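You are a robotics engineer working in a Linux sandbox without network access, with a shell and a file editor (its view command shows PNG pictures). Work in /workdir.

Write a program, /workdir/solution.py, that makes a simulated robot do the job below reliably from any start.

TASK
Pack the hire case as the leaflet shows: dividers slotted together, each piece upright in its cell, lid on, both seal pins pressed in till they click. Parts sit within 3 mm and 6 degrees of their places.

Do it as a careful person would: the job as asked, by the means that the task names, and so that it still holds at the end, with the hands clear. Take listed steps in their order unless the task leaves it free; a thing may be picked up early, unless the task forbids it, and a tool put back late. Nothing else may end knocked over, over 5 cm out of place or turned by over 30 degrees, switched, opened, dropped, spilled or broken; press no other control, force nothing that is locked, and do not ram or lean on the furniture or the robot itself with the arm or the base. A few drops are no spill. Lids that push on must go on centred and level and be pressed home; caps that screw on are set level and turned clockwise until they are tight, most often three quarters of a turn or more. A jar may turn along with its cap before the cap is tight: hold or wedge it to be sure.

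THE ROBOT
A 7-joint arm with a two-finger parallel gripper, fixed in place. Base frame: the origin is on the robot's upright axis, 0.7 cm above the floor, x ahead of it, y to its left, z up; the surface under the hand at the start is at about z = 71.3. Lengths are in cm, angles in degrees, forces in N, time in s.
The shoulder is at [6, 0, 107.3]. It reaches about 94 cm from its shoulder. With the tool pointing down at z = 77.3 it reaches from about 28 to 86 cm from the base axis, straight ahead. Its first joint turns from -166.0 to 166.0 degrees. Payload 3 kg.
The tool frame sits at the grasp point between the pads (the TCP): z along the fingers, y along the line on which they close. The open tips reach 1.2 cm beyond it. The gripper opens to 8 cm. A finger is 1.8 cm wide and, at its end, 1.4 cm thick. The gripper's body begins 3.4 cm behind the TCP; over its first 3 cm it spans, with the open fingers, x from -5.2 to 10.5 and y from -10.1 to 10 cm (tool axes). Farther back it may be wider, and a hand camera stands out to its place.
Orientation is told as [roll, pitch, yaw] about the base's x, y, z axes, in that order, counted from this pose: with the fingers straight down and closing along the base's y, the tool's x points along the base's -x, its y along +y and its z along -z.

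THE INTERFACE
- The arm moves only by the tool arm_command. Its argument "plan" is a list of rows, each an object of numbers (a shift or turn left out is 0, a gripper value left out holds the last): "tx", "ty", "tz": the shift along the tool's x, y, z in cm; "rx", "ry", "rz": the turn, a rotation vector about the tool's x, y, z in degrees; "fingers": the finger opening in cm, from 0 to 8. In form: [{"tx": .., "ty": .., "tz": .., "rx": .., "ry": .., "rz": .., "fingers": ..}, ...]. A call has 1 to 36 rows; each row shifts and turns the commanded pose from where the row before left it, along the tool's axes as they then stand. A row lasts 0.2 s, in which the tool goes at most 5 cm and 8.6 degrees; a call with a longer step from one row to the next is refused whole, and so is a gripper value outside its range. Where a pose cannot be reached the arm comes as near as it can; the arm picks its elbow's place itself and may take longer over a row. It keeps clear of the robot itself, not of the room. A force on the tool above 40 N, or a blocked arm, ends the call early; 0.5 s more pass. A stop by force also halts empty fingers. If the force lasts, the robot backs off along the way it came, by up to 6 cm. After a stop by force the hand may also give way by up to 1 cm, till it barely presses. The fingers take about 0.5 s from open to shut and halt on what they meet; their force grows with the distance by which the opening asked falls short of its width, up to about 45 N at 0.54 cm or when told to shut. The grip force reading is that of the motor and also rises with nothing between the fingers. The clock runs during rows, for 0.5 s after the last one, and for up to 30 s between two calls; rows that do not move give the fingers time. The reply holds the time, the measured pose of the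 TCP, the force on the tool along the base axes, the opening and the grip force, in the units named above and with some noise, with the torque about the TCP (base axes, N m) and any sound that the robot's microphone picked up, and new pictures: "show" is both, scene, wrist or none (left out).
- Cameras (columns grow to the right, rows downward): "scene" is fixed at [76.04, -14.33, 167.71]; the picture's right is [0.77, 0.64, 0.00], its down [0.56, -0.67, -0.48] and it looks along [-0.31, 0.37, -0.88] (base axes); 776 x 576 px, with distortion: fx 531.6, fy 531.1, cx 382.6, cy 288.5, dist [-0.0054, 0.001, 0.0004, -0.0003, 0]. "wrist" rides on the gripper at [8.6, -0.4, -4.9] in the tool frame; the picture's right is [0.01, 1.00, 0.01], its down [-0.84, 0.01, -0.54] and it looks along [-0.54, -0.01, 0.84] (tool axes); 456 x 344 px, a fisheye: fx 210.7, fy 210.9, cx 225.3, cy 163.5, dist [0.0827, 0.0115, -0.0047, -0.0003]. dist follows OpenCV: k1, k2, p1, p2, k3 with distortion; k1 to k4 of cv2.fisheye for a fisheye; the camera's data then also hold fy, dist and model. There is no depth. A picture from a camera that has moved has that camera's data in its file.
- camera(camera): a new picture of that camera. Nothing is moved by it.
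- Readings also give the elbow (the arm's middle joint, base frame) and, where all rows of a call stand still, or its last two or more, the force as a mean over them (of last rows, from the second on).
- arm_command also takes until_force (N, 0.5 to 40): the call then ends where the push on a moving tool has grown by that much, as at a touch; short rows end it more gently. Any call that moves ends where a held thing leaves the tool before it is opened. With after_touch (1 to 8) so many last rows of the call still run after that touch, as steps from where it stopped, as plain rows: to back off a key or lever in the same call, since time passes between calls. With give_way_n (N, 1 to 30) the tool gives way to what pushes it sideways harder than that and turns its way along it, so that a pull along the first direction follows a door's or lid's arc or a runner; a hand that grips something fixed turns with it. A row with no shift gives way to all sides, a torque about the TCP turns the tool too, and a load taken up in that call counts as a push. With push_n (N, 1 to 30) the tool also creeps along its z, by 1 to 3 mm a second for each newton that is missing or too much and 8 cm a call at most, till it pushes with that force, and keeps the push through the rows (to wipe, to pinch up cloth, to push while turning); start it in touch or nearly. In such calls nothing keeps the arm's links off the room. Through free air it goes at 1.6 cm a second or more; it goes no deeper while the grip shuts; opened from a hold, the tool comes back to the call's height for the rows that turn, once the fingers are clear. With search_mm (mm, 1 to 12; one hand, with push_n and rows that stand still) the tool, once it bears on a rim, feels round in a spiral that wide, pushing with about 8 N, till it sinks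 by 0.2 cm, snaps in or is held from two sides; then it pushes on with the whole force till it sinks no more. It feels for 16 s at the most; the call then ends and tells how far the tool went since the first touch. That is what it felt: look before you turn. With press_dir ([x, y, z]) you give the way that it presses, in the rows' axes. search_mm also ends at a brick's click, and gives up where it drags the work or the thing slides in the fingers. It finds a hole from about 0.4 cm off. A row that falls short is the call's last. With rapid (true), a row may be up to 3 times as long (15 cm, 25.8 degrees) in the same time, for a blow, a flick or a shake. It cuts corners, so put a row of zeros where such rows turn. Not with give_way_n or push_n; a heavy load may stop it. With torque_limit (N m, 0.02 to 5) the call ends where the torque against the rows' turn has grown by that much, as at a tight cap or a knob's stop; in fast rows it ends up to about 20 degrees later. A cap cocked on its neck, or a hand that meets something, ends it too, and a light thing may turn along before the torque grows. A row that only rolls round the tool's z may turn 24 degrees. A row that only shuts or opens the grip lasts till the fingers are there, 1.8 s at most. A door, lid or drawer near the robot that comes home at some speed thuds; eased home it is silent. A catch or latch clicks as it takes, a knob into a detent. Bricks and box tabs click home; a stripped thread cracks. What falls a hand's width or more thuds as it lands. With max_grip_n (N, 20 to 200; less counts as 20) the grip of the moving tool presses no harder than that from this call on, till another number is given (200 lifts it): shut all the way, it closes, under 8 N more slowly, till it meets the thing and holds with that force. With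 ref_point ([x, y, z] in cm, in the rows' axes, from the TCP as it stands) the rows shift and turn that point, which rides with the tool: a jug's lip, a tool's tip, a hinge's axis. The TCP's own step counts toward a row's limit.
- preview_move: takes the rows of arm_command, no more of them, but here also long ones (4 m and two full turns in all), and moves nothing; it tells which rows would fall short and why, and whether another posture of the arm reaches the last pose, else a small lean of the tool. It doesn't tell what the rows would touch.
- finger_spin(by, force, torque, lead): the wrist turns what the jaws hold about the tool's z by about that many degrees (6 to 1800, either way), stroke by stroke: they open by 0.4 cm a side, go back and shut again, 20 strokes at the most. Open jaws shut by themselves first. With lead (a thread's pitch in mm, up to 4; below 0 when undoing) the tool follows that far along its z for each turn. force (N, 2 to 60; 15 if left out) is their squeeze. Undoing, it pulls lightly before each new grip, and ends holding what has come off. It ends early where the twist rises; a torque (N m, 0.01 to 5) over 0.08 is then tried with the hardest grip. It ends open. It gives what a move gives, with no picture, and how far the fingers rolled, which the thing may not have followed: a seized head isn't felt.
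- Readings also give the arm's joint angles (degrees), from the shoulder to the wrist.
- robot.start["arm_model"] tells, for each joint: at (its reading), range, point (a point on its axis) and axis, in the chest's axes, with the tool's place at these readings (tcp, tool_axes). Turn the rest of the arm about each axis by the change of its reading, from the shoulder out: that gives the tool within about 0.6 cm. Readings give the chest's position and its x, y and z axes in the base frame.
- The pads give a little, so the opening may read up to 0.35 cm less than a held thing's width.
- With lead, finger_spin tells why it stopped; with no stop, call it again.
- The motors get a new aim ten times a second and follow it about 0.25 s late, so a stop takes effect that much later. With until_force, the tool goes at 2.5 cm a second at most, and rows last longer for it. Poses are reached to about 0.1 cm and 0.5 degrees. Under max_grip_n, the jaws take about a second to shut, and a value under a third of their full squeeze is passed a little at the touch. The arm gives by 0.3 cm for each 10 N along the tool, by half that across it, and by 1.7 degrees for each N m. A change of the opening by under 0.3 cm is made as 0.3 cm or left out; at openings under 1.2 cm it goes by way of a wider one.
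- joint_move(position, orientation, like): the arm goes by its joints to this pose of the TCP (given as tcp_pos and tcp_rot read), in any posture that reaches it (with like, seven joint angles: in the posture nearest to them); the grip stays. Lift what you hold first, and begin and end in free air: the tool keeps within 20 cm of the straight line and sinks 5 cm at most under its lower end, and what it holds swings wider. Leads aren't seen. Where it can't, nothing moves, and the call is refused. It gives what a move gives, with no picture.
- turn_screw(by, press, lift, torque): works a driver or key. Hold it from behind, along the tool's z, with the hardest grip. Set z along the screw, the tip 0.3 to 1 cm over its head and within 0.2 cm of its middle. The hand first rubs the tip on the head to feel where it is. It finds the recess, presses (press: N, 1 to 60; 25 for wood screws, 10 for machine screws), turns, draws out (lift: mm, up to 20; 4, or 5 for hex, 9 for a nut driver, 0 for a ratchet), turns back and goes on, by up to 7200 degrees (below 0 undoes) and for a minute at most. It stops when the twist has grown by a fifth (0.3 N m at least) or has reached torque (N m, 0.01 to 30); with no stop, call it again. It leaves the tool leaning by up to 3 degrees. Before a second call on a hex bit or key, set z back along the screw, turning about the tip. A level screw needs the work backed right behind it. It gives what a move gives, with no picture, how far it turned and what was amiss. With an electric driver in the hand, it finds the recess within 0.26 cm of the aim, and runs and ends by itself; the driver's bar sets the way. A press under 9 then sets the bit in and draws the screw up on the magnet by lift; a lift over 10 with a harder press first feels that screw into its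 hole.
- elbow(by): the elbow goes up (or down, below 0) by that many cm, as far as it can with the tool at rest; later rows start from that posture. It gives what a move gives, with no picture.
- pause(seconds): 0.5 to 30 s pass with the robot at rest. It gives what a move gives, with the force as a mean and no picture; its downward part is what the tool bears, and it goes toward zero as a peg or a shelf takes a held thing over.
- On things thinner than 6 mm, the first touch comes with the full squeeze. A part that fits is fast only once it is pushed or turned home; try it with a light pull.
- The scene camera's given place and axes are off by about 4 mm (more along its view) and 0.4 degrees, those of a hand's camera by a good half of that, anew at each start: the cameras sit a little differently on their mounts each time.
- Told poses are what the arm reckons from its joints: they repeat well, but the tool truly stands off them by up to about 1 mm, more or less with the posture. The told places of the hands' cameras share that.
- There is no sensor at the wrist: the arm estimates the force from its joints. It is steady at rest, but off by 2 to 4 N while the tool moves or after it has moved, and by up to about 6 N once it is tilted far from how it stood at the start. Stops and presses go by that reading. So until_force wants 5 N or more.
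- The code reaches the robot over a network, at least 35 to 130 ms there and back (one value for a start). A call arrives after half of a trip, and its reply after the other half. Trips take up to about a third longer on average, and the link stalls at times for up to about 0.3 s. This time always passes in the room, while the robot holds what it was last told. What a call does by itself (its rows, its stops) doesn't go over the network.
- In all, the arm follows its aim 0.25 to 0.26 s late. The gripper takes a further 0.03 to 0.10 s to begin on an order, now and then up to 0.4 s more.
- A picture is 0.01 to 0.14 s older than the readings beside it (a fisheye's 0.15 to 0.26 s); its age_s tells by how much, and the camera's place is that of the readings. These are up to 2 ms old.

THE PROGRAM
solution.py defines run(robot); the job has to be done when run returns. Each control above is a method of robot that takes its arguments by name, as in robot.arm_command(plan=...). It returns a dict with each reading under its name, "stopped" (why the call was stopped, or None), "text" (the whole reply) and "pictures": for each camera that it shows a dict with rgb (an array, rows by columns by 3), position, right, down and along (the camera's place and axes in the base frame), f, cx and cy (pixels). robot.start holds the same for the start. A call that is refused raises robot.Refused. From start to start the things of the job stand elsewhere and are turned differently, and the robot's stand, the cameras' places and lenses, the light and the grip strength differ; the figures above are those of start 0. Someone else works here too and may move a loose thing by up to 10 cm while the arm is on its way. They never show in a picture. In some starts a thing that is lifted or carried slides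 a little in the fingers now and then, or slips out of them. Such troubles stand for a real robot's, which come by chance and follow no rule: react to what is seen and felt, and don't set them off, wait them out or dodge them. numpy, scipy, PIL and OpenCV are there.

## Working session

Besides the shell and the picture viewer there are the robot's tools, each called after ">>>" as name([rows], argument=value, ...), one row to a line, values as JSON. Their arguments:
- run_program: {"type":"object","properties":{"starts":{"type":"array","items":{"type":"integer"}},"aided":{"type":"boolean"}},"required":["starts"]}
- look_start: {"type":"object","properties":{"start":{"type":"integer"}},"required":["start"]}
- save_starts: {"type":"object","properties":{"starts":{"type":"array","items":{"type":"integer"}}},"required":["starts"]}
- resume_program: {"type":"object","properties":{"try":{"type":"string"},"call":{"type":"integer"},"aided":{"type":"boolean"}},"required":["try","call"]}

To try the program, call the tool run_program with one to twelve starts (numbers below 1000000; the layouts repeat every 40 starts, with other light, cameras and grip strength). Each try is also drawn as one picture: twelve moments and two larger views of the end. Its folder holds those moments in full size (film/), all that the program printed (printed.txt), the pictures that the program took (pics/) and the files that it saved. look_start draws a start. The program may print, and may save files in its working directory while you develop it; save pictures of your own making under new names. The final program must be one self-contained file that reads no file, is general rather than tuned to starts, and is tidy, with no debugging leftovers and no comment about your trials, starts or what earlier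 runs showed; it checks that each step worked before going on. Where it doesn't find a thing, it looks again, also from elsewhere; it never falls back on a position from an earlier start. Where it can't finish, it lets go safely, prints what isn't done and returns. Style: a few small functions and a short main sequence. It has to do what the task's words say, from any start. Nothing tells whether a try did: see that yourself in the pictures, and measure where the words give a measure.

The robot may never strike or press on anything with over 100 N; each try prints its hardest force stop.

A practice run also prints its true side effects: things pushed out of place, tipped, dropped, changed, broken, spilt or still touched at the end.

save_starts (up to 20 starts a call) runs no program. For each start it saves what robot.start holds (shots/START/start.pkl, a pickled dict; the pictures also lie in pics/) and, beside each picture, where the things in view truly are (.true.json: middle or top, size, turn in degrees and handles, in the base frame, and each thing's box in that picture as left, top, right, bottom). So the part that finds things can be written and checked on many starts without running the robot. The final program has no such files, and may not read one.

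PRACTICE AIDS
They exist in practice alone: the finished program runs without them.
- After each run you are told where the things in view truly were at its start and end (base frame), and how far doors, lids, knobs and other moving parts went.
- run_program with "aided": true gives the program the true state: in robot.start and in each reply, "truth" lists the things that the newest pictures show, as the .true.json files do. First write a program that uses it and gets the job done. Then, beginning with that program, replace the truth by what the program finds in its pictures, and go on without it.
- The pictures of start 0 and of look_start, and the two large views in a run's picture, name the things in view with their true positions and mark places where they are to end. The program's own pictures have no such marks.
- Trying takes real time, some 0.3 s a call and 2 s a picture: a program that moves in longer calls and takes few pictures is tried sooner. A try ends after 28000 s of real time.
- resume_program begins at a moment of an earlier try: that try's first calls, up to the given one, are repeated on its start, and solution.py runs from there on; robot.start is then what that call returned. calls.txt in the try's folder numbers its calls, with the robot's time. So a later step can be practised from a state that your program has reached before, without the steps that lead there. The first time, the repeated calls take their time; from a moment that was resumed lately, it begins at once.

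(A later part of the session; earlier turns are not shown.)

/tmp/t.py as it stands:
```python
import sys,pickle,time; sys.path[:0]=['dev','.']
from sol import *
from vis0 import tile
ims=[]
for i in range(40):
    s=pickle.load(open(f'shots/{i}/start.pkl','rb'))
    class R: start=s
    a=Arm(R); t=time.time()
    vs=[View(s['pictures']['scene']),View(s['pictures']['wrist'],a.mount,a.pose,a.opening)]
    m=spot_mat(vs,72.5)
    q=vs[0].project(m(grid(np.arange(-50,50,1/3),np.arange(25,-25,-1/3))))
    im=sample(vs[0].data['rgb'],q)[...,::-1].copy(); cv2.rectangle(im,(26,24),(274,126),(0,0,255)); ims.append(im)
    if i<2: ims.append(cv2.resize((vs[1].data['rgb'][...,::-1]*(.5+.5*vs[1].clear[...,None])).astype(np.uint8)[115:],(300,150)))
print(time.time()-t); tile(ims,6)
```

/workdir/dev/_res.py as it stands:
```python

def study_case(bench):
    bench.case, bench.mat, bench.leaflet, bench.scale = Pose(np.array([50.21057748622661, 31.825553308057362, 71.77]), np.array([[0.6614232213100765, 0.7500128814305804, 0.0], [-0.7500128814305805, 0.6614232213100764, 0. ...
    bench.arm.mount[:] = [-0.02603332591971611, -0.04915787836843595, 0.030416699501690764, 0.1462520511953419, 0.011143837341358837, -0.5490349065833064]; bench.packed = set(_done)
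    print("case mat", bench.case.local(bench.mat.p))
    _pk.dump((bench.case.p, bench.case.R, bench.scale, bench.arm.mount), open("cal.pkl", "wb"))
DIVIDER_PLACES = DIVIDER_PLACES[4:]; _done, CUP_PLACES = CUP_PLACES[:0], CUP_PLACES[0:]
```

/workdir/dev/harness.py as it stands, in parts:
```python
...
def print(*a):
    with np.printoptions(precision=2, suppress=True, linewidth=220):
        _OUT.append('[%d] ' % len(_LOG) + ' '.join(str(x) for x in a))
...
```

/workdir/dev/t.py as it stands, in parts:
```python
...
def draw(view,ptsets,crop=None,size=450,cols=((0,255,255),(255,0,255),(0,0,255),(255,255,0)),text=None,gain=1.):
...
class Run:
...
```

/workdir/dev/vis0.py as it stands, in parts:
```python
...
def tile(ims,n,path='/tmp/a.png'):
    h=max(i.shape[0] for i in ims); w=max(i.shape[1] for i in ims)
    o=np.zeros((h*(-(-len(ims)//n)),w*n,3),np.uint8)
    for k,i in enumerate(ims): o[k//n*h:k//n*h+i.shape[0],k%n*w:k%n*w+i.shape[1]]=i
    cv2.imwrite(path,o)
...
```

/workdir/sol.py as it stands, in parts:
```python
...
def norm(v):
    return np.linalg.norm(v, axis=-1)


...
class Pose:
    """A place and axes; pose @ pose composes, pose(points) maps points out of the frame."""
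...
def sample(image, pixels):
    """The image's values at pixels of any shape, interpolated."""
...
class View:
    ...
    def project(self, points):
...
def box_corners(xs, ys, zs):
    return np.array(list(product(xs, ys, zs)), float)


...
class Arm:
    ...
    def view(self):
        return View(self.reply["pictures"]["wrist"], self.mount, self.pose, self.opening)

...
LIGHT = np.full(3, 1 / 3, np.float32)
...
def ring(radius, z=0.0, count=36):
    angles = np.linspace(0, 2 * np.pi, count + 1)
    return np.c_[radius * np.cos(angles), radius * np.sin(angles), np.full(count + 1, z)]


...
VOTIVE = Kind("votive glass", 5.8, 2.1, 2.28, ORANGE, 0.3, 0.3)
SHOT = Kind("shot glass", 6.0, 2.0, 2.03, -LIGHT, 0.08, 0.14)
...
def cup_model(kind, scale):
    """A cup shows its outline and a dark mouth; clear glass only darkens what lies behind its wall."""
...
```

```bash
cd /workdir && cat src/j_pins.py && cat dev/inj_cups.py && sed -n '/def pin_solids/,$p' src/d_parts.py
```

```text
# ---------------------------------------------------------------- step 5: the pins

TAB_TOP = LUG[2] + TAB_THICKNESS
PIN_SPOTS = ((-8, -17), (14, -17), (-30, -17), (-8, 10), (16, 8), (36, 6), (36, -17), (-30, 6))


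def slant_grasp(pin, scale, slack=3.0):
    """The grasp of a lying pin with the hand leaning over its head, so that it can be stood on its tip."""
    return Grasp(pin, side_grip(0.6, 1.1, 0, 50), 2 * scale * HEAD_RADIUS, slack, 0, pin)


def moving_grasps(pin, scale):
    """Grasps of a lying pin from all sides, each centred on what comes between the pads."""
    points = pin(np.vstack(pin_solids(scale) + [ring(SHANK_RADIUS, z, 6) for z in np.arange(-2, 0, 0.3)]))
    head = pin([0, 0, 0.6])
    for aside, pitch in product(range(0, 360, 15), range(-24, 45, 4)):
        yaw = heading(pin.R[:, 2]) + aside
        x, y, _ = Pose(head, turn(yaw * Z)).local(points).T
        low, high = np.percentile(y[np.abs(x) < FINGER_WIDTH / 2 + 0.2], [0, 100])
        pose = Pose(head + (low + high) / 2 * towards(yaw + 90) + min(0.5 + abs(pitch) / 150, 0.7) * Z, hand(yaw, pitch))
        cost = 2 + abs(wrap(aside, 90)) / 20 + abs(wrap(aside, 180)) / 60 + abs(pitch) / 20
        for slack in (1.6, 0.8):
            yield Grasp(pin, pin.inverse() @ pose, high - low, slack, cost, pin)


def tipping_grasps(pin, scale):
    """Grasps of a pin that stands on its head. Their frame lies flat once the pin is sure to fall on its side."""
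    tilted, grip = Pose(0.45 * X, turn(-20 * Y)), side_grip(0.3, -0.1, 0, -45)
    for yaw in range(0, 360, 15):
        yield Grasp(pin.nudged([0, 0, 0, 0, 0, yaw]) @ tilted.inverse(), tilted @ grip, 2 * scale * HEAD_RADIUS, 1.6, 2, pin)


def pin_grasps(bench, pin):
    if lean(pin) > 150:
        return list(tipping_grasps(pin, bench.scale))
    lies_flat = abs(lean(pin) - 90) < 2 and not -1.2 < past_mat(pin.p, bench.mat, bench.scale) < 4.5
    return [slant_grasp(pin, bench.scale, slack) for slack in (3.0, 1.6) if lies_flat] + list(moving_grasps(pin, bench.scale))


def examine_pin(bench, head):
    """The pose of the pin whose head is near the point, from two close views, or None."""
    views = [bench.look_at(head, 18, yaw, 14) for yaw in (-20, 100)]
    spots = red_spots(views, head + grid(*[np.arange(-4, 4, 0.2)] * 2))
    if not len(spots):
        return None
    fit = fit_pin(views, min(spots, key=lambda spot: norm(spot - head)), bench.mat, bench.scale)
    print("pin", bench.case.local(fit.pose.p), round(wrap(heading(fit.pose.R[:, 2]) - bench.case.yaw)), round(lean(fit.pose)), round(fit.support, 2))  #D
    return fit.pose if fit.support > 0.58 else None


def survey_pins(bench, count):
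    """Looks over the table, first where pins were last, until it has found that many loose ones."""
    places, bench.pins = [bench.case.local(pin.p)[:2] for pin in bench.pins] + list(PIN_SPOTS), []
    for x, y in places:
        area = bench.at(x, y)
        spots = red_spots([bench.look_at(area.p, 27)], area(grid(*[np.arange(-17, 17, 0.25)] * 2, 1.0)))
        for head in spots[outside(*bench.case.local(spots).T[:2], bench.scale * LUG) > 0.5][:4]:
            if all(norm(head - pin.p) > 2.5 for pin in bench.pins) and (pin := examine_pin(bench, head)):
                bench.pins.append(pin)
            if len(bench.pins) == count:
                return


def pick_pin(bench, grasp):
    """Closes on a pin after a look whether it is still there."""
    pin = grasp.thing
    view = bench.look_from(bench.above(grasp.pose, 9.5), fingers=grasp.opening)
    fit = refine([view], pin, pin_model(bench.scale), (0.3, 0.3) if lean(pin) > 150 else (0, 0.3, 0.3, 5), (5, 3, 2))
    print("  grasp", grasp.grip.p, polar(grasp.pose).round(), round(grasp.width, 1), grasp.slack, round(grasp.cost, 1), "relook", pin.local(fit.pose.p), round(fit.support, 2))  #D
    if fit.support < 0.4:
        raise Trouble("the pin has moved")
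    bench.take(replace(grasp, frame=fit.pose @ pin.inverse() @ grasp.frame))
    bench.pins = [other for other in bench.pins if other is not pin]
    bench.draw_in(SHANK_LENGTH)


def secure_pins(bench):
    """Draws in the pins that lie on the mat's very edge, from where a jolt may roll them off the table."""
    for pin in [pin for pin in bench.pins if abs(past_mat(pin([0, 0, 0.5]), bench.mat, bench.scale)) < 0.7]:
        survey_store(bench)
        with suppress(Trouble):
            pick_pin(bench, bench.choose(moving_grasps(pin, bench.scale), 0.6, -0.5))
            bench.set_down(bench.held.frame)
            bench.release()
        bench.let_go()


def take_pin(bench, count):
    """Gets one of that many pins into the slanting hand, first laying it elsewhere where there is no room for that."""
    for _ in range(5):
        survey_pins(bench, count)
        if not bench.pins:
            raise Trouble("no loose pin is to be seen")
        grasp = bench.choose([grasp for pin in bench.pins for grasp in pin_grasps(bench, pin)], 0.6, -0.5)
        pick_pin(bench, grasp)
        if grasp.cost == 0:
            return bench.lift()
        laid = bench.put_aside([slant_grasp(lying(bench.scale * Z, 0), bench.scale)])
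        bench.pins, count = [laid], 1
    raise Trouble("the pin doesn't stay where it is laid")


def bring_pin(bench, side):
    """Stands a pin in the hole of a tab, with the hand leaning away from the case."""
    take_pin(bench, 2 if side < 0 else 1)
    seats = [(bench.at(side * HOLE_X, 0, TAB_TOP + 1, 90 - 90 * side + by), abs(by) / 30) for by in range(-60, 61, 15)]
    put = bench.choose([replace(bench.held, frame=seat, slack=0, cost=cost) for seat, cost in seats], 0.3)
    bench.go(put.pose.shifted(8 * Z))
    for aside in (0 * X, 0.2 * X, -0.2 * X, 0.2 * Y, -0.2 * Y):
        if bench.set_down(put.frame @ Pose(aside - bench.scale * Z), SHANK_LENGTH + 0.3, 9) < 1.45:
            return bench.release(2)
        bench.arm.shift(3 * Z)
    raise Trouble("the pin doesn't go into its hole")


def pin_is_in(bench, side):
    """Looks whether a pin stands in the tab, and presses it home."""
    seat = bench.at(side * HOLE_X, 0, TAB_TOP, 90 - 90 * side)
    view = bench.look_along(seat.nudged([0, 0, 0, 0, 0, 180 - 20 * side]), 16, 25)
    fit = best_fit([view], [seat.shifted(z * Z) for z in (0, 0.7, 1.4)], head_model(bench.scale), (0.2, 0.2, 0.4), (5, 3, 2))
    print("  seen", seat.local(fit.pose.p), round(fit.support, 2))  #D
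    if fit.support < 0.5:
        return False
    left, sound = bench.press(seat.shifted(bench.scale * HEAD_HEIGHT * Z), max(seat.local(fit.pose.p)[2], 0.8), 30)
    if "snap" not in sound and "click" not in sound and left > 0.15:
        raise Trouble("the pin doesn't click home")
    return left > -0.6


def seal_case(bench):
    for side in (-1, 1):
        persist(bench, bring_pin, pin_is_in, side)

# ---- dev: no dividers; one tipped cup per kind; lid and pins dropped
_lift = Bench.lift; _count = {}
def _rng(bench):
    if not hasattr(bench, "rng"): bench.rng = np.random.default_rng(int(abs(bench.arm.robot.start["tcp_pos"][0]) * 1000) + SEED)
    return bench.rng
def _drop(bench, h):
    rng, arm = _rng(bench), bench.arm
    arm.follow(straight(arm.aim, arm.aim.shifted(h * Z).nudged([0, rng.normal() * .2, 0, rng.normal() * 2, rng.normal() * 2, rng.normal() * 1]), 1))
    arm.grip(4)
def lift(bench):
    _lift(bench); arm = bench.arm; thing = bench.held.thing; rng = _rng(bench)
    key = thing.kind.name if isinstance(thing, Cup) else "pin"
    n = _count[key] = _count.get(key, -1) + 1
    if n == 0 or key == "pin" and n == 3:
        if isinstance(thing, Cup):
            R = min((arm.aim.R @ turn(a * Y) for a in (62, -62)), key=lambda R: R[2, 2])
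            arm.feel(within_reach(Pose(arm.aim.p + 3 * Z, R)), 14, 1); arm.sink(9, 8, 0.4); arm.grip(4.6, 5, 5, 5, 5, 5, 6)
        else: _drop(bench, rng.uniform(-1, 5))
        bench.held = None; print("DROP", key, n)
        raise Trouble("dropped")
Bench.lift = lift
_choose_cup = choose_cup
def choose_cup(bench, kind):
    if not bench.cups: survey_table(bench)
    C = [c for c in bench.cups if c.kind is kind]
    best = max(C, key=lambda c: lean(c.pose) - norm(bench.case.local(c.pose.p) - [24, -3, 0]))
    with suppress(NoRoom): return bench.choose([g for g in cup_grasps(bench, best) if kind.name in _count or 139 < lean(g.grip) < 141], 1.2)
    return _choose_cup(bench, kind)
_bring_cup, _cup_is_in = bring_cup, cup_is_in
def bring_cup(bench, kind, x, y): _bring_cup(bench, kind, x, y); bench.packed.add((kind, x, y))
def cup_is_in(bench, kind, x, y): return _cup_is_in(bench, kind, x, y) or (kind, x, y) in bench.packed
def pack_dividers(bench): survey_store(bench)
CUP_PLACES = CUP_PLACES[::4]
_take_lid = take_lid
def take_lid(bench):
    _take_lid(bench)
    if "lid" not in _count:
        _count["lid"] = 1; _drop(bench, -14.5 + _rng(bench).uniform(4.5, 8)); bench.held = None; print("DROP lid"); raise Trouble("dropped")
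_fit_lying = fit_lying; _fooled = set()
def fit_lying(views, kind, pose, scale):
    c = _fit_lying(views, kind, pose, scale)
    return c if kind in _fooled or not FOOL else replace(c, pose=reverse(c.pose, kind, scale))
_put_aside = Bench.put_aside
def put_aside(bench, then):
    if isinstance(bench.held.thing, Cup) and on_its_side(bench.held.frame) and lean(then[0].frame) < 5: _fooled.add(bench.held.thing.kind)
    return _put_aside(bench, then)
Bench.put_aside = put_aside
FOOL = True
SEED = 0
LIMIT = 800
def pin_solids(scale):
    """The pin's frame lies under its head, with z away from its tip."""
    head = [ring(HEAD_RADIUS), ring(HEAD_RADIUS, HEAD_HEIGHT - 0.24), ring(HEAD_RADIUS - 0.24, HEAD_HEIGHT)]
    shank = [ring(SHANK_RADIUS), ring(SHANK_RADIUS, 0.28 - SHANK_LENGTH), ring(0.2, -SHANK_LENGTH)]
    return [scale * np.vstack(head), scale * np.vstack(shank)]


def pin_model(scale):
    return lambda view, pose: [(silhouette(view, pose, pin_solids(scale), 0.2), more(RED))]


def head_model(scale):
    return lambda view, pose: [(silhouette(view, pose, pin_solids(scale)[:1], 0.2), more(RED))]


def red_spots(views, points):
    """The points of a level grid at which the pictures agree on something red, reddest first."""
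    def redness(colours, shown):
        return np.clip(colours @ RED - np.median(colours[shown] @ RED) - 0.15, 0, 0.6)

    image = cv2.GaussianBlur(plan_view(views, points, redness), (0, 0), 1.2)
    peaks = (image == ndimage.maximum_filter(image, 7)) & (image > 0.15)
    return points[peaks][np.argsort(-image[peaks])]


def fit_pin(views, head, mat, scale):
    """The best fit of a pin with its head near the point. It lies, sloping on the mat's edge, or stands on its head."""
    uneven = abs(past_mat(head, mat, scale)) < 3
    below, model = on_ground(head, mat, scale), pin_model(scale)
    guesses = [lying(below + scale * Z - 0.6 * towards(yaw), yaw) for yaw in range(0, 360, 30)]
    fits = [best_fit(views, guesses, model, (0.15 * uneven, 0.6, 0.6, 20, 10 * uneven), (6, 4, 2)),
            refine(views, Pose(below + scale * HEAD_HEIGHT * Z, turn(180 * X)), model, (0.6, 0.6), (6, 4, 2))]
    return max(fits, key=lambda fit: fit.support)
```

```bash
cd /workdir && cat dev/t.py dev/td.py | head -120; grep -n "" runs/031_start16/out.txt | tail -42 | cut -c1-200
```

```text
import sys; sys.path.insert(0,'/workdir'); sys.path.insert(0,'/workdir/dev')
import pickle, glob, time, json
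from sol import *
import sol
from vis0 import tile
np.set_printoptions(precision=3,suppress=True,linewidth=200)
def tool_of(o): return Pose(np.array(o['tcp_pos'],float),Rotation.from_euler('xyz',o['tcp_rot'],degrees=True).as_matrix()@DOWN)
def wv(o,mount): return View(o['pictures']['wrist'],mount,tool_of(o),o['width'])
def draw(view,ptsets,crop=None,size=450,cols=((0,255,255),(255,0,255),(0,0,255),(255,255,0)),text=None,gain=1.):
    im=np.clip(view.data['rgb'][...,::-1]*float(gain),0,255).astype(np.uint8); qs=[view.project(np.reshape(p,(-1,3))) for p in ptsets]
    if crop is None: k=size/im.shape[1]; o=np.zeros(2); sh=(size,int(im.shape[0]*k))
    else:
        q=view.project(np.reshape(crop,(-1,3))) if crop is not True else np.vstack(qs)
        q=np.clip(q,0,[im.shape[1],im.shape[0]])
        lo,hi=q.min(0)-8,q.max(0)+8; w=(hi-lo).max(); o=(lo+hi)/2-w/2; k=size/w; sh=(size,size)
    out=cv2.warpAffine(im,np.array([[k,0,-k*o[0]],[0,k,-k*o[1]]]),sh,flags=cv2.INTER_CUBIC if k>=1 else cv2.INTER_LINEAR)
    for i,q in enumerate(qs):
        for x,y in (q-o)*k:
            if -9<x<3000 and -9<y<3000: cv2.circle(out,(int(round(x)),int(round(y))),1 if k>1.4 else 0,cols[i%len(cols)],-1)
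    if text is not None: cv2.putText(out,str(text),(4,18),0,.6,(0,255,255),2)
    return out
def ray(view,px):
    r=least_squares(lambda d:view.project(view.camera(np.r_[d,1.]))-px,[0,0.]).x
    return view.camera.p,unit(view.camera.R@np.r_[r,1.])
def hit(view,px,z):
    c,d=ray(view,np.array(px,float)); return c+d*(z-c[2])/d[2]
def start0():
    L=pickle.load(open('/workdir/runs/004_start0/log.pkl','rb'))[1:]+pickle.load(open('/workdir/runs/005_start0/log.pkl','rb'))[1:15]
    m=np.array([-0.069,-0.048,-0.259,-0.032,0.177,-0.19])
    h0,h1=np.array([34.16,42.076,71.92]),np.array([54.065,22.,71.92])
    return [wv(o,m) for o in L],Pose((h0+h1)/2,turn(heading(h1-h0)*Z))
def fitdims(vs,pose,d,fn,free=(0,1,2,5),spans=(5,3,2,2,2)):
    """fn(d)-> list of ('sil'|'line', points, contrast, n)"""
    d=np.array(d,float); free=list(free)
    for span in spans:
        M=[]
        for v in vs:
            for k,(kind,S,con,n) in enumerate(fn(d)):
                idx=np.arange(len(S))
                if kind=='sil': idx=cv2.convexHull(np.float32(v.project(pose(S))),None,True,False)[:,0]; idx=np.r_[idx,idx[0]]
                Wt=np.eye(len(S))[idx]
                way=np.r_[0,np.cumsum(norm(np.diff(S[idx],axis=0)))]; at=(np.arange(n)[:,None]+[.5,.52])*way[-1]/n
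                W=np.stack([np.interp(at,way,c) for c in Wt.T],-1); E=W@S
                ok=v.shows(v.project(pose(E[:,0])))
                q,nn,st=find_edges(v,pose(E),con,span); ok&=st>.04
                M.append((v,k,W[ok,0],q[ok],nn[ok]))
        def ap(x):
            st=np.zeros(6); st[free]=x[:len(free)]; return pose.nudged(st),d+x[len(free):]
        def res(x):
            P,dd=ap(x); S=fn(dd)
            return np.concatenate([((v.project(P(W@S[k][1]))-q)*n).sum(1) for v,k,W,q,n in M]+[x*.3])
        r=least_squares(res,np.zeros(len(free)+len(d)),loss='cauchy',f_scale=.2*span); pose,d=ap(r.x)
    return pose,d,np.median(abs(r.fun)),[[pose(W@fn(d)[k][1]) for v2,k,W,q,n in M if v2 is v] for v in vs]
import os
class Run:
        s.path=path=glob.glob('/workdir/runs/'+path)[0]; s.L=pickle.load(open(path+'/log.pkl','rb')); s.mount=np.zeros(6); s.k=int(path.split('start')[-1].split('_')[0])
        s.files={}
        for cam in ('wrist','scene'):
            fs=sorted(glob.glob(path+'/pics/*_%s.png'%cam),key=lambda f:int(f.split('/')[-1].split('_')[0]))
            idx=[i for i,l in enumerate(s.L) if cam in l[2]['pictures']]
            s.files[cam]=dict(zip(idx,fs[len(fs)-len(idx):]))
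        s.idx=list(s.files['wrist']); s.cache={}
        s.truth=s.L[0][2].get('truth')
        if os.path.exists(path+'/cal.pkl'):
            p,R,s.scale,m=pickle.load(open(path+'/cal.pkl','rb')); s.case=Pose(p,R); s.mount[:]=m
    def view(s,i,cam='wrist'):
        if (i,cam) not in s.cache:
            o=s.L[i][2]; o['pictures'][cam]['rgb']=cv2.imread(s.files[cam][i])[...,::-1].copy()
            s.cache[i,cam]=wv(o,s.mount) if cam=='wrist' else View(o['pictures'][cam])
        return s.cache[i,cam]
    @property
    def V(s): return [s.view(i) for i in s.idx]
    def things(s):
        T=[]
        for l in s.L:
            for t in l[2].get('truth') or []:
                if not any(u['name']==t['name'] and norm(np.subtract(u['centre'],t['centre']))<1 for u in T): T.append(t)
        return T
def ortho(views,frame,ur,vr,z,ppc=8):
    P=frame(grid(np.arange(*ur,1/ppc),np.arange(vr[1],vr[0],-1/ppc),z)); best=np.zeros(P.shape[:2]); out=np.zeros(P.shape,np.uint8)
    for v in views:
        q=v.project(P); w=v.shows(q)*(unit(v.camera.p-P)[...,2]); m=w>best; best[m]=w[m]; out[m]=sample(v.data['rgb'],q)[m][:,::-1]
    return out
def moves(r,th=.25):
    """prints changes of true things over the calls"""
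    last={}
    for i,l in enumerate(r.L):
        o=l[2]
        if o.get('heard'): print(i,'heard',o['heard'],l[3][-40:])
        if o.get('stopped') and 'as much as' not in o['stopped']: print(i,'STOP',o['stopped'],l[3][-60:])
def calls(r,a,b):
    for i in range(a,min(b+1,len(r.L))):
        n,kw,o,st=r.L[i]
        if 'tcp_pos' in o: print(i,n[:4],len(kw.get('plan',[])),'/'.join(st.split('/')[-4:-1]),'t',o['clock'],r.case.local(np.array(o['tcp_pos'])).round(2),'F',o['ft_force'],'w',o['width'],(o['stopped'] or '')[:50],o.get('heard') or '','P' if o['pictures'] else '')
def fk(r,angles):
    m=r.L[0][2]['arm_model']; ch=np.array(r.L[0][2]['chest position']); T=Pose(np.zeros(3)); pts=[];axs=[]
    for p,a,at,q in zip(m['point'],m['axis'],m['at'],angles):
        p=np.array(p); R=turn(np.array(a)*(q-at)); pts.append(T(p)+ch); axs.append(T.R@a); T=T@Pose(p-R@p,R)
    return np.array(pts+[T(m['tcp'])+ch]),np.array(axs)
def mark(r,word):
    import re
    m=re.search(r'\[(\d+)\] '+word,open(r.path+'/out.txt').read()); return int(m.group(1)) if m else None
def runs(g): return [Run(p[len('/workdir/runs/'):]) for p in sorted(glob.glob('/workdir/runs/'+g),key=lambda p:(p.split('/')[-1][:3],int(p.split('start')[-1].split('_')[0])))]
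exec(open('/workdir/dev/t.py').read())
import re
def surveys(r):
    out=[]
    for i in r.idx:
        if 'survey_store' in r.L[i][3]:
            if out and i-out[-1][-1]<=3 and all('survey_store' in r.L[j][3] for j in range(out[-1][-1],i)) and len(out[-1])<7: out[-1].append(i)
            else: out.append([i])
    return [o for o in out if len(o) in (4,7)]
def mat_of(r):
    m=re.search(r'mat \[(.*?)\]',open(r.path+'/out.txt').read()); return r.case@Pose(np.array(m.group(1).split(),float))
def tr(r,i,name='divider',ulim=-15):
    T=[t for t in (r.L[i][2].get('truth') or []) if name in t['name'] and r.case.local(np.array(t['centre']))[0]<ulim]
    print(i,[(t['name'][:5],r.case.local(np.array(t['centre'])).round(2).tolist(),t.get('tilt')) for t in T])
88:[344] pin [ -9.68 -14.19   0.97] 42 90 0.92
89:[348] pin [-25.11  -8.97   0.97] 180 90 0.37
90:[353] pin [ 12.34 -13.48   0.97] -60 90 0.9
91:[355]   grasp [0.58 0.   0.6 ] [19. 45. 75. 52.  9. -7.] 2.0 1.6 2.6 relook [ 0.   -0.02 -0.  ] 1.0
92:[361]   aside [ 24.28 -14.84   0.97] [ 6. 50. 75. 95. 12.  1.]
93:[364] DROP pin 0
94:[364] TROUBLE dropped
95:[366]   seen [ 0.09 -0.17  1.4 ] 0.02
96:[369] pin [ -9.68 -14.2    0.97] 42 90 0.94
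97:[373] pin [-25.12  -8.9    0.97] 9 90 0.28
98:[375] pin [-23.46 -11.74   0.97] -178 90 0.39
99:[378] pin [-18.3   -8.43   1.51] -41 180 0.36
100:[382] pin [-24.25 -11.58   0.97] -16 90 0.37
101:[385] pin [ 12.41 -13.39   0.97] -61 90 0.88
102:[387]   grasp [ 0.61 -0.31  0.06] [ 49.  43.  75.   4.   1. -16.] 3.6 1.6 5.3 relook [ 0.   -0.04  0.04] 0.95
103:[392]   aside [ 28.16 -14.81   0.97] [ 3. 52. 75. 68. 15. -6.]
104:[397]   down [ 1.04  0.04 -0.01] [-0.43  0.37 -0.33] 2.21
105:[403] pin [ 12.39 -13.39   0.97] -61 90 0.96
106:[405]   grasp [0.58 0.   0.6 ] [19. 45. 75. 50.  9. -8.] 2.0 1.6 2.6 relook [ 0.   -0.02 -0.03] 1.0
107:[410]   aside [ 32.05 -14.78   0.97] [  0.  55.  75. -79. -12.  -2.]
108:[414]   down [ 3.01 -0.14 -0.02] [ 0.17  0.1  -0.29] 1.92
109:[420] pin [ 31.95 -14.89   0.97] 151 90 0.9
110:[422]   grasp [0.6 0.  1.1] [  1.  55.  75. 101. -49.  -9.] 2.0 3.0 0 relook [0.   0.02 0.  ] 0.95
111:[423] TROUBLE something is in the hand's way
112:[425]   seen [-0.16 -0.05  1.71] 0.05
113:[428] pin [ 27.91 -15.45   0.97] 73 90 0.97
114:[430] pin [ 31.97 -14.9    0.97] 151 90 0.92
115:[432]   grasp [ 0.5   0.   -0.36] [  2.  51.  74. 111.   0.  -0.] 3.7 1.6 3.5 relook [ 0.   -0.06 -0.01] 1.0
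116:[434] TROUBLE something is in the hand's way
117:[436]   seen [-0.12 -0.03  0.91] 0.02
118:[439] pin [ 27.9  -15.45   0.97] 73 90 0.93
119:[441] pin [ 31.97 -14.89   0.97] 150 90 0.86
120:[443]   grasp [0.5 0.  0.6] [  0.  55.  74. 101.   0.  -0.] 2.0 1.6 2.0 relook [ 0.   -0.02  0.09] 0.98
121:[444] TROUBLE something is in the hand's way
122:[446]   seen [ 0.03 -0.16  1.51] 0.09
123:[449] pin [ 31.95 -14.88   0.97] 150 90 0.91
124:[451] pin [ 27.9  -15.45   0.97] 73 90 0.91
125:[453]   grasp [ 0.5   0.   -0.36] [  2.  51.  74. -69.   0.  -0.] 3.7 1.6 3.5 relook [ 0.    0.03 -0.04] 0.84
126:[455] TROUBLE stopped in row 6: the force on the tool passed its limit at 40 N (the readings are from after the stop); the commanded pose is now the measured one
127:[457]   seen [-0.01 -0.13  0.87] 0.05
128:[457] Stopped because stopped in row 6: the force on the tool passed its limit at 40 N (the readings are from after the stop); the commanded pose is now the measured one. Not done: seal pins.
129:cpu 118 calls 461 pics 293
```

```bash
cd /workdir; cat dev/res.py; grep -n "" runs/031_start22/out.txt | sed -n 8,50p | cut -c1-190
```

```text
# usage: res.py RUN ndividers_done ncups_done [lid_done]
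exec(open('/workdir/dev/td.py').read())
r=Run(sys.argv[1]); nd,nc=int(sys.argv[2]),int(sys.argv[3]); mat=mat_of(r); leaf='None'
P=lambda q:'Pose(np.array(%r), np.array(%r))'%(q.p.tolist(),q.R.tolist())
if os.path.exists(r.path+'/cal2.pkl'):
    a=pickle.load(open(r.path+'/cal2.pkl','rb')); mat=Pose(*a[:2]); leaf=P(Pose(*a[2:]))
open('/workdir/dev/_res.py','w').write(f'''
def study_table(bench):
    bench.case, bench.mat, bench.leaflet, bench.scale = {P(r.case)}, {P(mat)}, {leaf}, {float(r.scale)}
    bench.arm.mount[:] = {r.mount.tolist()}; bench.packed = set(_done)
    print("case mat", bench.case.local(bench.mat.p))
    _pk.dump((bench.case.p, bench.case.R, bench.scale, bench.arm.mount), open("cal.pkl", "wb"))
DIVIDER_PLACES = DIVIDER_PLACES[{nd}:]; _done, CUP_PLACES = CUP_PLACES[:{nc}], CUP_PLACES[{nc}:]
''')
8:[34] case [59.07 36.14 72.6 ] 0.9818755612728687 0.8785529715762274 [ 0.06  0.04 -0.07  0.06  0.15  0.03] mat [-2.84 -4.3   0.  ] leaflet [-15.68  17.82  -0.59]
9:[41] store [-29.52   2.86  -0.07] [(23.4, -29.8, -9.0, 0.0), (23.4, -29.8, -11.5, 0.0), (17.4, -29.8, -14.1, 0.0), (17.4, -29.8, -19.2, 0.0), (17.4, -29.8, -16.6, 0.0)] 5
10:[51]   examined shot glass [ 16.98 -22.89] 9 0.36 [(10, -86, 0.45), (91, 96, 0.16), (170, 94, 0.26)]
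11:[51] cups [('vo', 8.8, -14.8, 0, 0.66), ('vo', 34.6, 14.2, 10, 0.65), ('vo', 34.3, -10.9, 0, 0.62), ('vo', 33.1, -19.6, 0, 0.6), ('sa', 28.2, -0.6, 0, 0.65), ('sa', 29.7, 5.1, 0, 0.61), (
12:[53] votive glass [ 33.13 -19.58   0.  ] 0 grasp [61. 46.  0. -0.] 2.6 relook [-0.1  -0.09] 0.6
13:[57]   drawn in [-0.06  1.41  0.6 ]
14:[63] DROP votive glass 0
15:[63] TROUBLE dropped
16:[65]   seen [-0.45  0.17] 0.13
17:[75]   examined votive glass [ 31.38 -19.87] 0 0.36 [(0, 48, 0.12), (98, -95, 0.6)]
18:[77]   ends [ 31.45 -18.02   2.62] 101 -94 0.66
19:[80]   examined shot glass [ 17.   -22.87] 9 0.39 [(9, -87, 0.43), (90, -89, 0.21), (171, 93, 0.3)]
20:[80] cups [('vo', 8.8, -14.7, 0, 0.67), ('vo', 34.3, -10.9, 0, 0.65), ('vo', 34.9, 14.2, 11, 0.63), ('vo', 31.5, -18.0, 101, 0.66), ('sa', 28.2, -0.6, 0, 0.65), ('sa', 29.7, 5.1, 0, 0.61)
21:[83] pin [-14.52 -19.48   1.11] 30 88 0.97
22:[86] pin [  8.03 -13.32   0.98] 68 90 0.33
23:[88] pin [ 15.63 -13.84   0.98] -15 90 0.91
24:[90] votive glass [ 31.45 -18.02   2.62] 101 grasp [ 58.  40.  20. -23.] 2.6 relook [0.08 0.1 ] 0.65
25:[94] TROUBLE the hand has no room
26:[98]   seen [-0.49  0.17] 0.13
27:[108]   examined votive glass [ 31.4  -19.91] 0 0.34 [(0, 48, 0.15), (83, 85, 0.56)]
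28:[110]   ends [ 31.02 -23.62   1.55] 79 86 0.63
29:[114]   examined shot glass [ 16.99 -22.87] 9 0.39 [(10, -86, 0.43), (91, 146, 0.2), (170, 94, 0.25)]
30:[114] cups [('vo', 34.3, -10.9, 0, 0.67), ('vo', 8.8, -14.7, 0, 0.65), ('vo', 34.9, 14.2, 11, 0.63), ('vo', 31.0, -23.6, 79, 0.63), ('sa', 28.2, -0.6, 0, 0.66), ('sa', 29.7, 5.1, 0, 0.61)
31:[117] pin [-14.5 -19.5   1.2] 31 89 0.95
32:[120] pin [  8.83 -12.88   0.98] 160 90 0.35
33:[122] pin [ 15.65 -13.84   0.98] -15 90 0.96
34:[124] votive glass [ 31.02 -23.62   1.55] 79 grasp [60. 39.  7. -8.] 2.6 relook [0.   0.02] 0.82
35:[128]   drawn in [5.53 3.07 0.6 ]
36:[132]   aside [ 20.73 -10.99   2.2 ] [15. 64. 75. 28.  0. -0.]
37:[137]   down [-0.02 -0.04  0.05] [-0.2  -0.36 -0.1 ] 4.12
38:[143]   examined votive glass [20.74 -7.99] 90 0.63 [(0, 48, 0.12), (90, 91, 0.83)]
39:[145]   ends [ 20.81 -11.05   2.36] 92 91 0.82
40:[147] votive glass [ 20.81 -11.05   2.36] 92 grasp [64. 29. -1.  2.] 2.6 relook [-0.01  0.02] 0.98
41:[152]   aside [ 20.73 -10.99   2.2 ] [15. 63. 75. 42. -0.  0.]
42:[157]   down [ 0.07  0.01 -0.03] [-0.3   0.06 -0.  ] 4.12
43:[163]   examined votive glass [19.96 -8.09] 90 0.82 [(0, 48, 0.1), (92, 105, 0.79)]
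44:[165]   ends [ 20.78 -10.96   2.41] 93 104 0.81
45:[167] votive glass [ 20.78 -10.96   2.41] 93 grasp [63. 42. -2.  2.] 2.6 relook [-0.06 -0.04] 1.0
46:[172]   aside [ 20.73 -10.99   2.2 ] [14. 64. 75. 14. -0.  0.]
47:[177]   down [ 0.13  0.06 -0.02] [ 0.4  -0.27 -0.2 ] 4.1
48:[183]   examined votive glass [21.52 -8.1 ] 90 0.81 [(0, 48, 0.12), (90, 75, 0.89)]
49:[185]   ends [ 20.84 -10.92   2.36] 92 75 0.91
50:[187] votive glass [ 20.84 -10.92   2.36] 92 grasp [64. 14. -0.  2.] 2.6 relook [0.   0.01] 1.0
```

```bash
cd /workdir && grep -n -B2 "out of reach" runs/031_start25/out.txt | head -12 | cut -c1-200; cat > /tmp/a.py <<'E'
exec(open('/workdir/dev/td.py').read())
r=Run('031_start25')
n=0
for i,l in enumerate(r.L):
    o=l[2]
    if any('out of reach' in k for k in o):
        print(i,l[3][-60:],o['joint angles'],[ (k,o[k]) for k in o if 'reach' in k]); print(r.L[i-1][2].get('joint angles'), r.L[i-2][0], str(r.L[i-2][2])[:400]); n+=1
        if n>1: break
print(r.L[0][2]['arm_model']['range'])
E
python3 /tmp/a.py
```

```text
26-[104]   ends [-16.3  -13.15   2.3 ] 91 -76 0.81
27-[106] votive glass [-16.3  -13.15   2.3 ] 91 grasp [ 44.   2.   1. -31.] 2.6 relook [0.01 0.06] 0.66
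28:[107] TROUBLE a pose is out of reach
--
34-[127] pin [ 2.11 11.83  1.14] -179 90 0.94
35-[129] votive glass [-16.29 -13.17   2.32] 91 grasp [ 44.   2.   1. -31.] 2.6 relook [-0.04  0.03] 0.54
36:[130] TROUBLE a pose is out of reach
--
42-[150] pin [ 2.11 11.87  1.16] -179 90 0.98
43-[153] votive glass [-16.31 -13.13   2.32] 91 grasp [ 44.   2.   1. -31.] 2.6 relook [-0.06 -0.03] 0.59
44:[154] TROUBLE a pose is out of reach
--
106 _cup/take_cup/pick_cup/take/reach/lower/feel/follow/_command [45.1, 21.5, 5.5, 160.4, 0.3, -32.5, -3.9] [('out of reach, approached as far as the arm can', 'row 9 (row 9: joint 6 at its end (1 is at the shoulder); short by 0.4 cm and 0.0 degrees)')]
[-4.5, 26.1, 64.2, 159.0, 43.4, -32.6, -47.8] preview_move {'stopped': None, 'text': 'every row is in reach', 'every row is in reach': '', 'truth': [{'name': 'long divider', 'centre': [27.9, 50.0, 74.7], 'size': [23.8, 0.3, 3.9], 'yaw': 129.0, 'tilt': 0, 'foot_top_z': [72.7, 76.6]}, {'name': 'long divider', 'centre': [30.0, 51.7, 74.7], 'size': [23.8, 0.3, 3.9], 'yaw': 129.0, 'tilt': 0, 'foot_top_z': [72.7, 76.6]}, {'name': 'short divider', 'centre': [20.
129 _cup/take_cup/pick_cup/take/reach/lower/feel/follow/_command [47.1, 21.9, 2.8, 160.3, -2.4, -33.0, -1.6] [('out of reach, approached as far as the arm can', 'row 10 (row 10: joint 6 at its end (1 is at the shoulder); short by 0.6 cm and 0.0 degrees)')]
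[66.0, 12.5, -19.2, 162.8, -15.8, -26.5, 11.1] preview_move {'stopped': None, 'text': 'every row is in reach', 'every row is in reach': '', 'truth': [{'name': 'long divider', 'centre': [27.9, 50.0, 74.7], 'size': [23.8, 0.3, 3.9], 'yaw': 129.0, 'tilt': 0, 'foot_top_z': [72.7, 76.6]}, {'name': 'long divider', 'centre': [30.0, 51.7, 74.7], 'size': [23.8, 0.3, 3.9], 'yaw': 129.0, 'tilt': 0, 'foot_top_z': [72.7, 76.6]}, {'name': 'short divider', 'centre': [20.
[[-164.0, 164.0], [-99.0, 99.0], [-164.0, 164.0], [6.0, 174.0], [-164.0, 164.0], [-33.0, 179.0], [-209.0, 119.0]]
```

```bash
cd /workdir && sed -n '/^def cup_model/,$p' src/c_cups.py; grep -n "" runs/031_start5/out.txt | sed -n 8,60p | cut -c1-170 | grep -v "cups \[\|\] pin"
```

```text
def cup_model(kind, scale):
    """A cup shows its outline and a dark mouth; clear glass only darkens what lies behind its wall."""
    solid = scale * np.vstack([ring(kind.base - 0.1), ring(kind.belly, 0.55), ring(CUP_RADIUS - 0.03, kind.height)])
    mouth = scale * edges_along(ring(2.0, kind.height), 0.25)

    def model(view, pose):
        eye = pose.local(view.camera.p)
        if kind is SHOT and not on_its_side(pose):
            edges, outline, level = wall_edges(eye, kind, scale, 30)
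            return [(edges[outline | level], more(kind.colour))]
        looks_in = kind is not SHOT and eye[2] > kind.height + 6
        return [(silhouette(view, pose, [solid], 0.4), more(kind.colour))] + [(mouth, more(-LIGHT))] * int(looks_in)
    return model


def mouth_model(kind, scale):
    """A packed cup as seen from straight above."""
    rings = [(2.32, LIGHT + BLUE)] if kind is SHOT else [(2.4, kind.colour + LIGHT / 2), (2.0, -LIGHT)]
    parts = [(scale * edges_along(ring(radius, kind.height - 0.06), 0.3), more(colour)) for radius, colour in rings]
    return lambda view, pose: parts


def lying(point, yaw):
    """The pose of a round thing on its side: z towards the yaw, x up."""
    return Pose(point, turn(yaw * Z) @ np.array([Z, -Y, X]).T)


STANDING = [Pose(0 * Z)]
LYING = [lying(2.2 * Z - 2.9 * towards(yaw), yaw) for yaw in range(0, 180, 15)]


def cup_scores(views, spots, kind, attitude, scale):
    """How well the pictures fit such a cup on each of the spots. Lying glass shows as two dark lines."""
    total, weight = np.zeros(spots.shape[:-1]), np.full(spots.shape[:-1], 0.3)
    for view in views:
        eye = view.camera.p - spots
        near = (norm(flat(eye)) < np.minimum(1.1 * eye[..., 2], 27)) & view.shows(view.project(spots + 3 * Z))
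        edges, outline, level = wall_edges(attitude.local(eye[near]), kind, scale, 12)
        pixels, normals = edge_pixels(view, attitude(edges) + spots[near][:, None, None])
        trust = 25 / norm(eye[near])[:, None]
        across, shown = 2.2 * trust[..., None] * normals, view.shows(pixels) * trust ** 2
        image = cv2.GaussianBlur(view.colour @ kind.colour, (0, 0), 0.9) / kind.contrast
        if kind is SHOT and on_its_side(attitude):
            lines = cv2.dilate(np.tanh(cv2.morphologyEx(image / 1.5, cv2.MORPH_TOPHAT, np.ones((9, 9)))), np.ones((3, 3)))
            steps = sample(lines, pixels + across / 2) - sample(lines, pixels - 2.5 * across)
            total[near] += (steps * shown)[~level].reshape(-1, 2, 4).mean(2).min(1)
        else:
            steps = np.tanh(sample(image, pixels + across) - sample(image, pixels - across))
            total[near] += np.average(steps * shown, 1, outline | level & (kind is SHOT))
        weight[near] += shown.mean(1)
    return total / weight


def lean(pose):
    return np.degrees(np.arccos(np.clip(pose.R[2, 2], -1, 1)))


def on_its_side(pose):
    return 45 < lean(pose) < 135


def past_mat(point, mat, scale):
    return outside(*mat.local(point).T[:2], scale * MAT_SIZE / 2)


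def on_ground(point, mat, scale, margin=0.0):
    """The point below this one on the mat, widened by the margin, or on the table."""
    return flat(point) + (mat.p[2] - MAT_THICKNESS * (past_mat(point, mat, scale) > margin)) * Z


def nearest_views(views, point, count):
    showing = [view for view in views if view.shows(view.project(point))] or views
    return sorted(showing, key=lambda view: norm(view.camera.p - point))[:count]


def reverse(pose, kind, scale):
    """The pose of a cup that takes up the same room the other way round."""
    return pose.nudged([0, 0, scale * kind.height, 180, 0, 0])


def looks_closed(views, kind, pose, scale):
    """Whether all views show an even disc where the cup's mouth should be."""
    disc = pose(scale * np.vstack([ring(radius, kind.height, int(12 * radius)) for radius in (0.5, 1.1, 1.7)]))
    shades = [np.percentile(sample(view.colour, view.project(disc)) @ LIGHT, [10, 90]) for view in views]
    return kind is not SHOT and np.ptp(shades, axis=1).max() < 0.18


def fit_standing(views, kind, pose, mat, scale):
    """A standing cup is on the mat or on the table, or it leans on the mat's edge."""
    views, model = nearest_views(views, pose([0, 0, 3]), 4), cup_model(kind, scale)
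    fit = refine(views, pose, model, (0.6, 0.6, 0.3, 7, 7), (6, 4, 3, 2))
    if not 5 < lean(fit.pose) < 25 or not -0.8 < past_mat(fit.pose.p, mat, scale) < 2.6:
        fit = refine(views, Pose(on_ground(fit.pose([0, 0, 4]), mat, scale)), model, (0.3, 0.3), (3, 2))
    upside_down = looks_closed(views[:2], kind, fit.pose, scale)
    return Cup(kind, reverse(fit.pose, kind, scale) if upside_down else fit.pose, fit.support)


def fit_lying(views, kind, pose, scale):
    """The better fit of a lying cup, facing either way."""
    guesses = [way @ Pose(z * Z) for way in (pose, reverse(pose, kind, scale)) for z in (0, 1, -1)]
    fit = best_fit(views, guesses, cup_model(kind, scale), (0.2, 0.6, 0.6, 7, 2), (6, 4, 3, 2))
    return Cup(kind, fit.pose, fit.support)


def apart(pose, other):
    """The distance between the middles of two cups."""
    return norm(flat(pose([0, 0, 3]) - other([0, 0, 3])))


def kind_by_colour(view, pose):
    wall = pose(np.vstack([ring(1.8, z, 8) for z in (2.5, 3.7, 4.9)]))
    tint = np.median(sample(view.colour, view.project(wall)), 0) - view.usual
    return VOTIVE if tint @ ORANGE > 0.22 else POT if tint @ BLUE > 0.23 else SHOT


def cup_hints(views, spots, kind, attitudes, scale):
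    """The cups of a kind that the pictures may show on a grid of spots, the plainest first."""
    scores = np.array([cup_scores(views, spots, kind, attitude, scale) for attitude in attitudes])
    score, best = scores.max(0), scores.argmax(0)
    peaks = (score == ndimage.maximum_filter(score, 7)) & (score > kind.least)
    for index in np.argsort(-score[peaks])[:100]:
        pose = attitudes[best[peaks][index]].shifted(spots[peaks][index])
        if any(kind_by_colour(view, pose) is kind for view in nearest_views(views, pose.p, 2)):
            yield Cup(kind, pose, score[peaks][index])


def find_cups(views, spots, mat, scale):
    """The standing cups on a grid of spots, the plainest first."""
    found, cups = [], []
    for kind in KINDS:
        for hint in cup_hints(views, spots, kind, STANDING, scale):
            if all(apart(cup.pose, hint.pose) > 3.6 for cup in found if cup.support > 0.45):
                cup = fit_standing(views, kind, hint.pose, mat, scale)
                found.append(replace(cup, support=0.6 * cup.support + 0.4 * hint.support))
    for cup in sorted(found, key=lambda cup: -cup.support):
        if cup.support > 0.28 and all(apart(other.pose, cup.pose) > 3.8 for other in cups):
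            cups.append(cup)
    return cups
9:[44] votive glass [28.88 -3.59  0.  ] 0 grasp [ 65. 128. -32. -25.] 2.6 relook [-0.06 -0.09] 0.56
10:[51] DROP votive glass 0
11:[51] TROUBLE dropped
12:[53]   seen [-0.42  0.54] 0.16
13:[63]   examined votive glass [26.48 -3.15] 0 0.29 [(0, 44, 0.17), (91, -165, 0.77)]
14:[65]   ends [30.22 -2.37  2.22] 89 -165 0.74
19:[74] votive glass [30.22 -2.37  2.22] 89 grasp [ 64. 127.   0.   0.] 2.6 relook [ 0.14 -0.07] 0.89
20:[79]   aside [ 19.63 -14.34   2.2 ] [ 26.  55.  75. -10.   0.   0.]
21:[84]   down [ 0.04  0.03 -0.06] [0.36 0.01 0.1 ] 4.05
22:[90]   examined votive glass [ 21.13 -11.75] 90 0.74 [(0, 44, 0.16), (91, 60, 0.86)]
23:[92]   ends [ 19.73 -14.23   2.18] 89 60 0.88
24:[94] votive glass [ 19.73 -14.23   2.18] 89 grasp [ 56. 171.   5.  28.] 2.6 relook [-0.06 -0.05] 0.64
25:[99]   aside [ 25.09 -11.83   0.  ] [ 23.  56.  77. 114. -55. -24.]
26:[104]   down [ 0.06 -0.01  0.01] [0.15 0.03 0.3 ] 4.03
27:[110]   examined votive glass [ 25.09 -11.83] 0 0.88 [(0, 44, 0.38), (87, -58, 0.3)]
28:[112] votive glass [ 25.06 -11.78   0.  ] 0 grasp [56. 38.  0. -0.] 2.6 relook [-0.08 -0.18] 0.53
29:[121]   down [-0.03  0.06 -0.  ] [-0.07  0.27  0.13] 4.19
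30:[124]   seen [-0.03  0.09] 0.57
31:[126] shot glass [19.73  1.77  0.  ] 0 grasp [ 67.  59. -34.  21.] 2.6 relook [ 0.05 -0.08] 0.3
32:[126] TROUBLE the shot glass has moved
33:[128]   seen [0.1  0.65] 0.14
38:[144] shot glass [19.71  1.79  0.  ] 0 grasp [ 67. 119. -35. -19.] 2.6 relook [ 0.04 -0.01] 0.31
39:[144] TROUBLE the shot glass has moved
40:[146]   seen [0.1  0.65] 0.14
45:[162] shot glass [19.68  1.8   0.  ] 0 grasp [ 67. 149. -21. -34.] 2.6 relook [0.01 0.05] 0.29
46:[162] TROUBLE the shot glass has moved
47:[164]   seen [-0.35 -0.33] 0.16
52:[180] shot glass [19.67  1.79  0.  ] 0 grasp [ 67. 179.  -1. -40.] 2.6 relook [ 0.17 -0.11] 0.31
53:[180] TROUBLE the shot glass has moved
54:[182]   seen [-0.27  0.56] 0.12
59:[199] shot glass [19.68  1.77  0.  ] 0 grasp [ 67. -76.  39.   9.] 2.6 relook [0.02 0.03] 0.44
60:[206] DROP shot glass 0
```

```bash
cd /workdir && cat > /tmp/a.py <<'E'
exec(open('/workdir/dev/td.py').read())
r=Run('031_start5'); c=r.case([25.06,-11.78,0]); P=Pose(c)
ims=[]
for i in [i for i in r.idx if 106<=i<=124]:
    v=r.view(i)
    if i>120: P=Pose(r.case(r.scale*np.array([-9,0,.4])))
    disc = P(r.scale * np.vstack([ring(radius, VOTIVE.height, int(12 * radius)) for radius in (0.5, 1.1, 1.7)]))
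    sh=np.percentile(sample(v.colour, v.project(disc)) @ LIGHT, [10,50, 90])-v.usual@LIGHT
    ims.append(draw(v,[disc[::4]],P(box_corners((-3,3),(-3,3),(0,6))),300,text='%d %.2f %.2f'%(i,sh[2]-sh[0],sh[1])))
    print([(t['name'],t['tilt']) for t in r.L[i][2]['truth'] if norm(np.array(t['centre'])-P.p)<4])
c=r.case([19.7,1.8,0]); P=Pose(c)
for i in (125,143,198):
    v=r.view(i); ims.append(draw(v,[P(cup_model(SHOT,r.scale)(v,P)[0][0][:,0])[::2]],P(box_corners((-3,3),(-3,3),(0,6))),300,text=i))
cv2.imwrite('/tmp/a.png',tile(ims,4))
E
python3 /tmp/a.py
```

```text
[('votive glass', 180)]
[('votive glass', 180)]
[('votive glass', 180)]
[('votive glass', 180)]
[('votive glass', 180)]Traceback (most recent call last):
  File "/tmp/a.py", line 14, in <module>
    cv2.imwrite('/tmp/a.png',tile(ims,4))
    ~~~~~~~~~~~^^^^^^^^^^^^^^^^^^^^^^^^^^
cv2.error: OpenCV(4.12.0) /io/opencv/modules/imgcodecs/src/loadsave.cpp:1146: error: (-215:Assertion failed) !_img.empty() in function 'imwrite'
```

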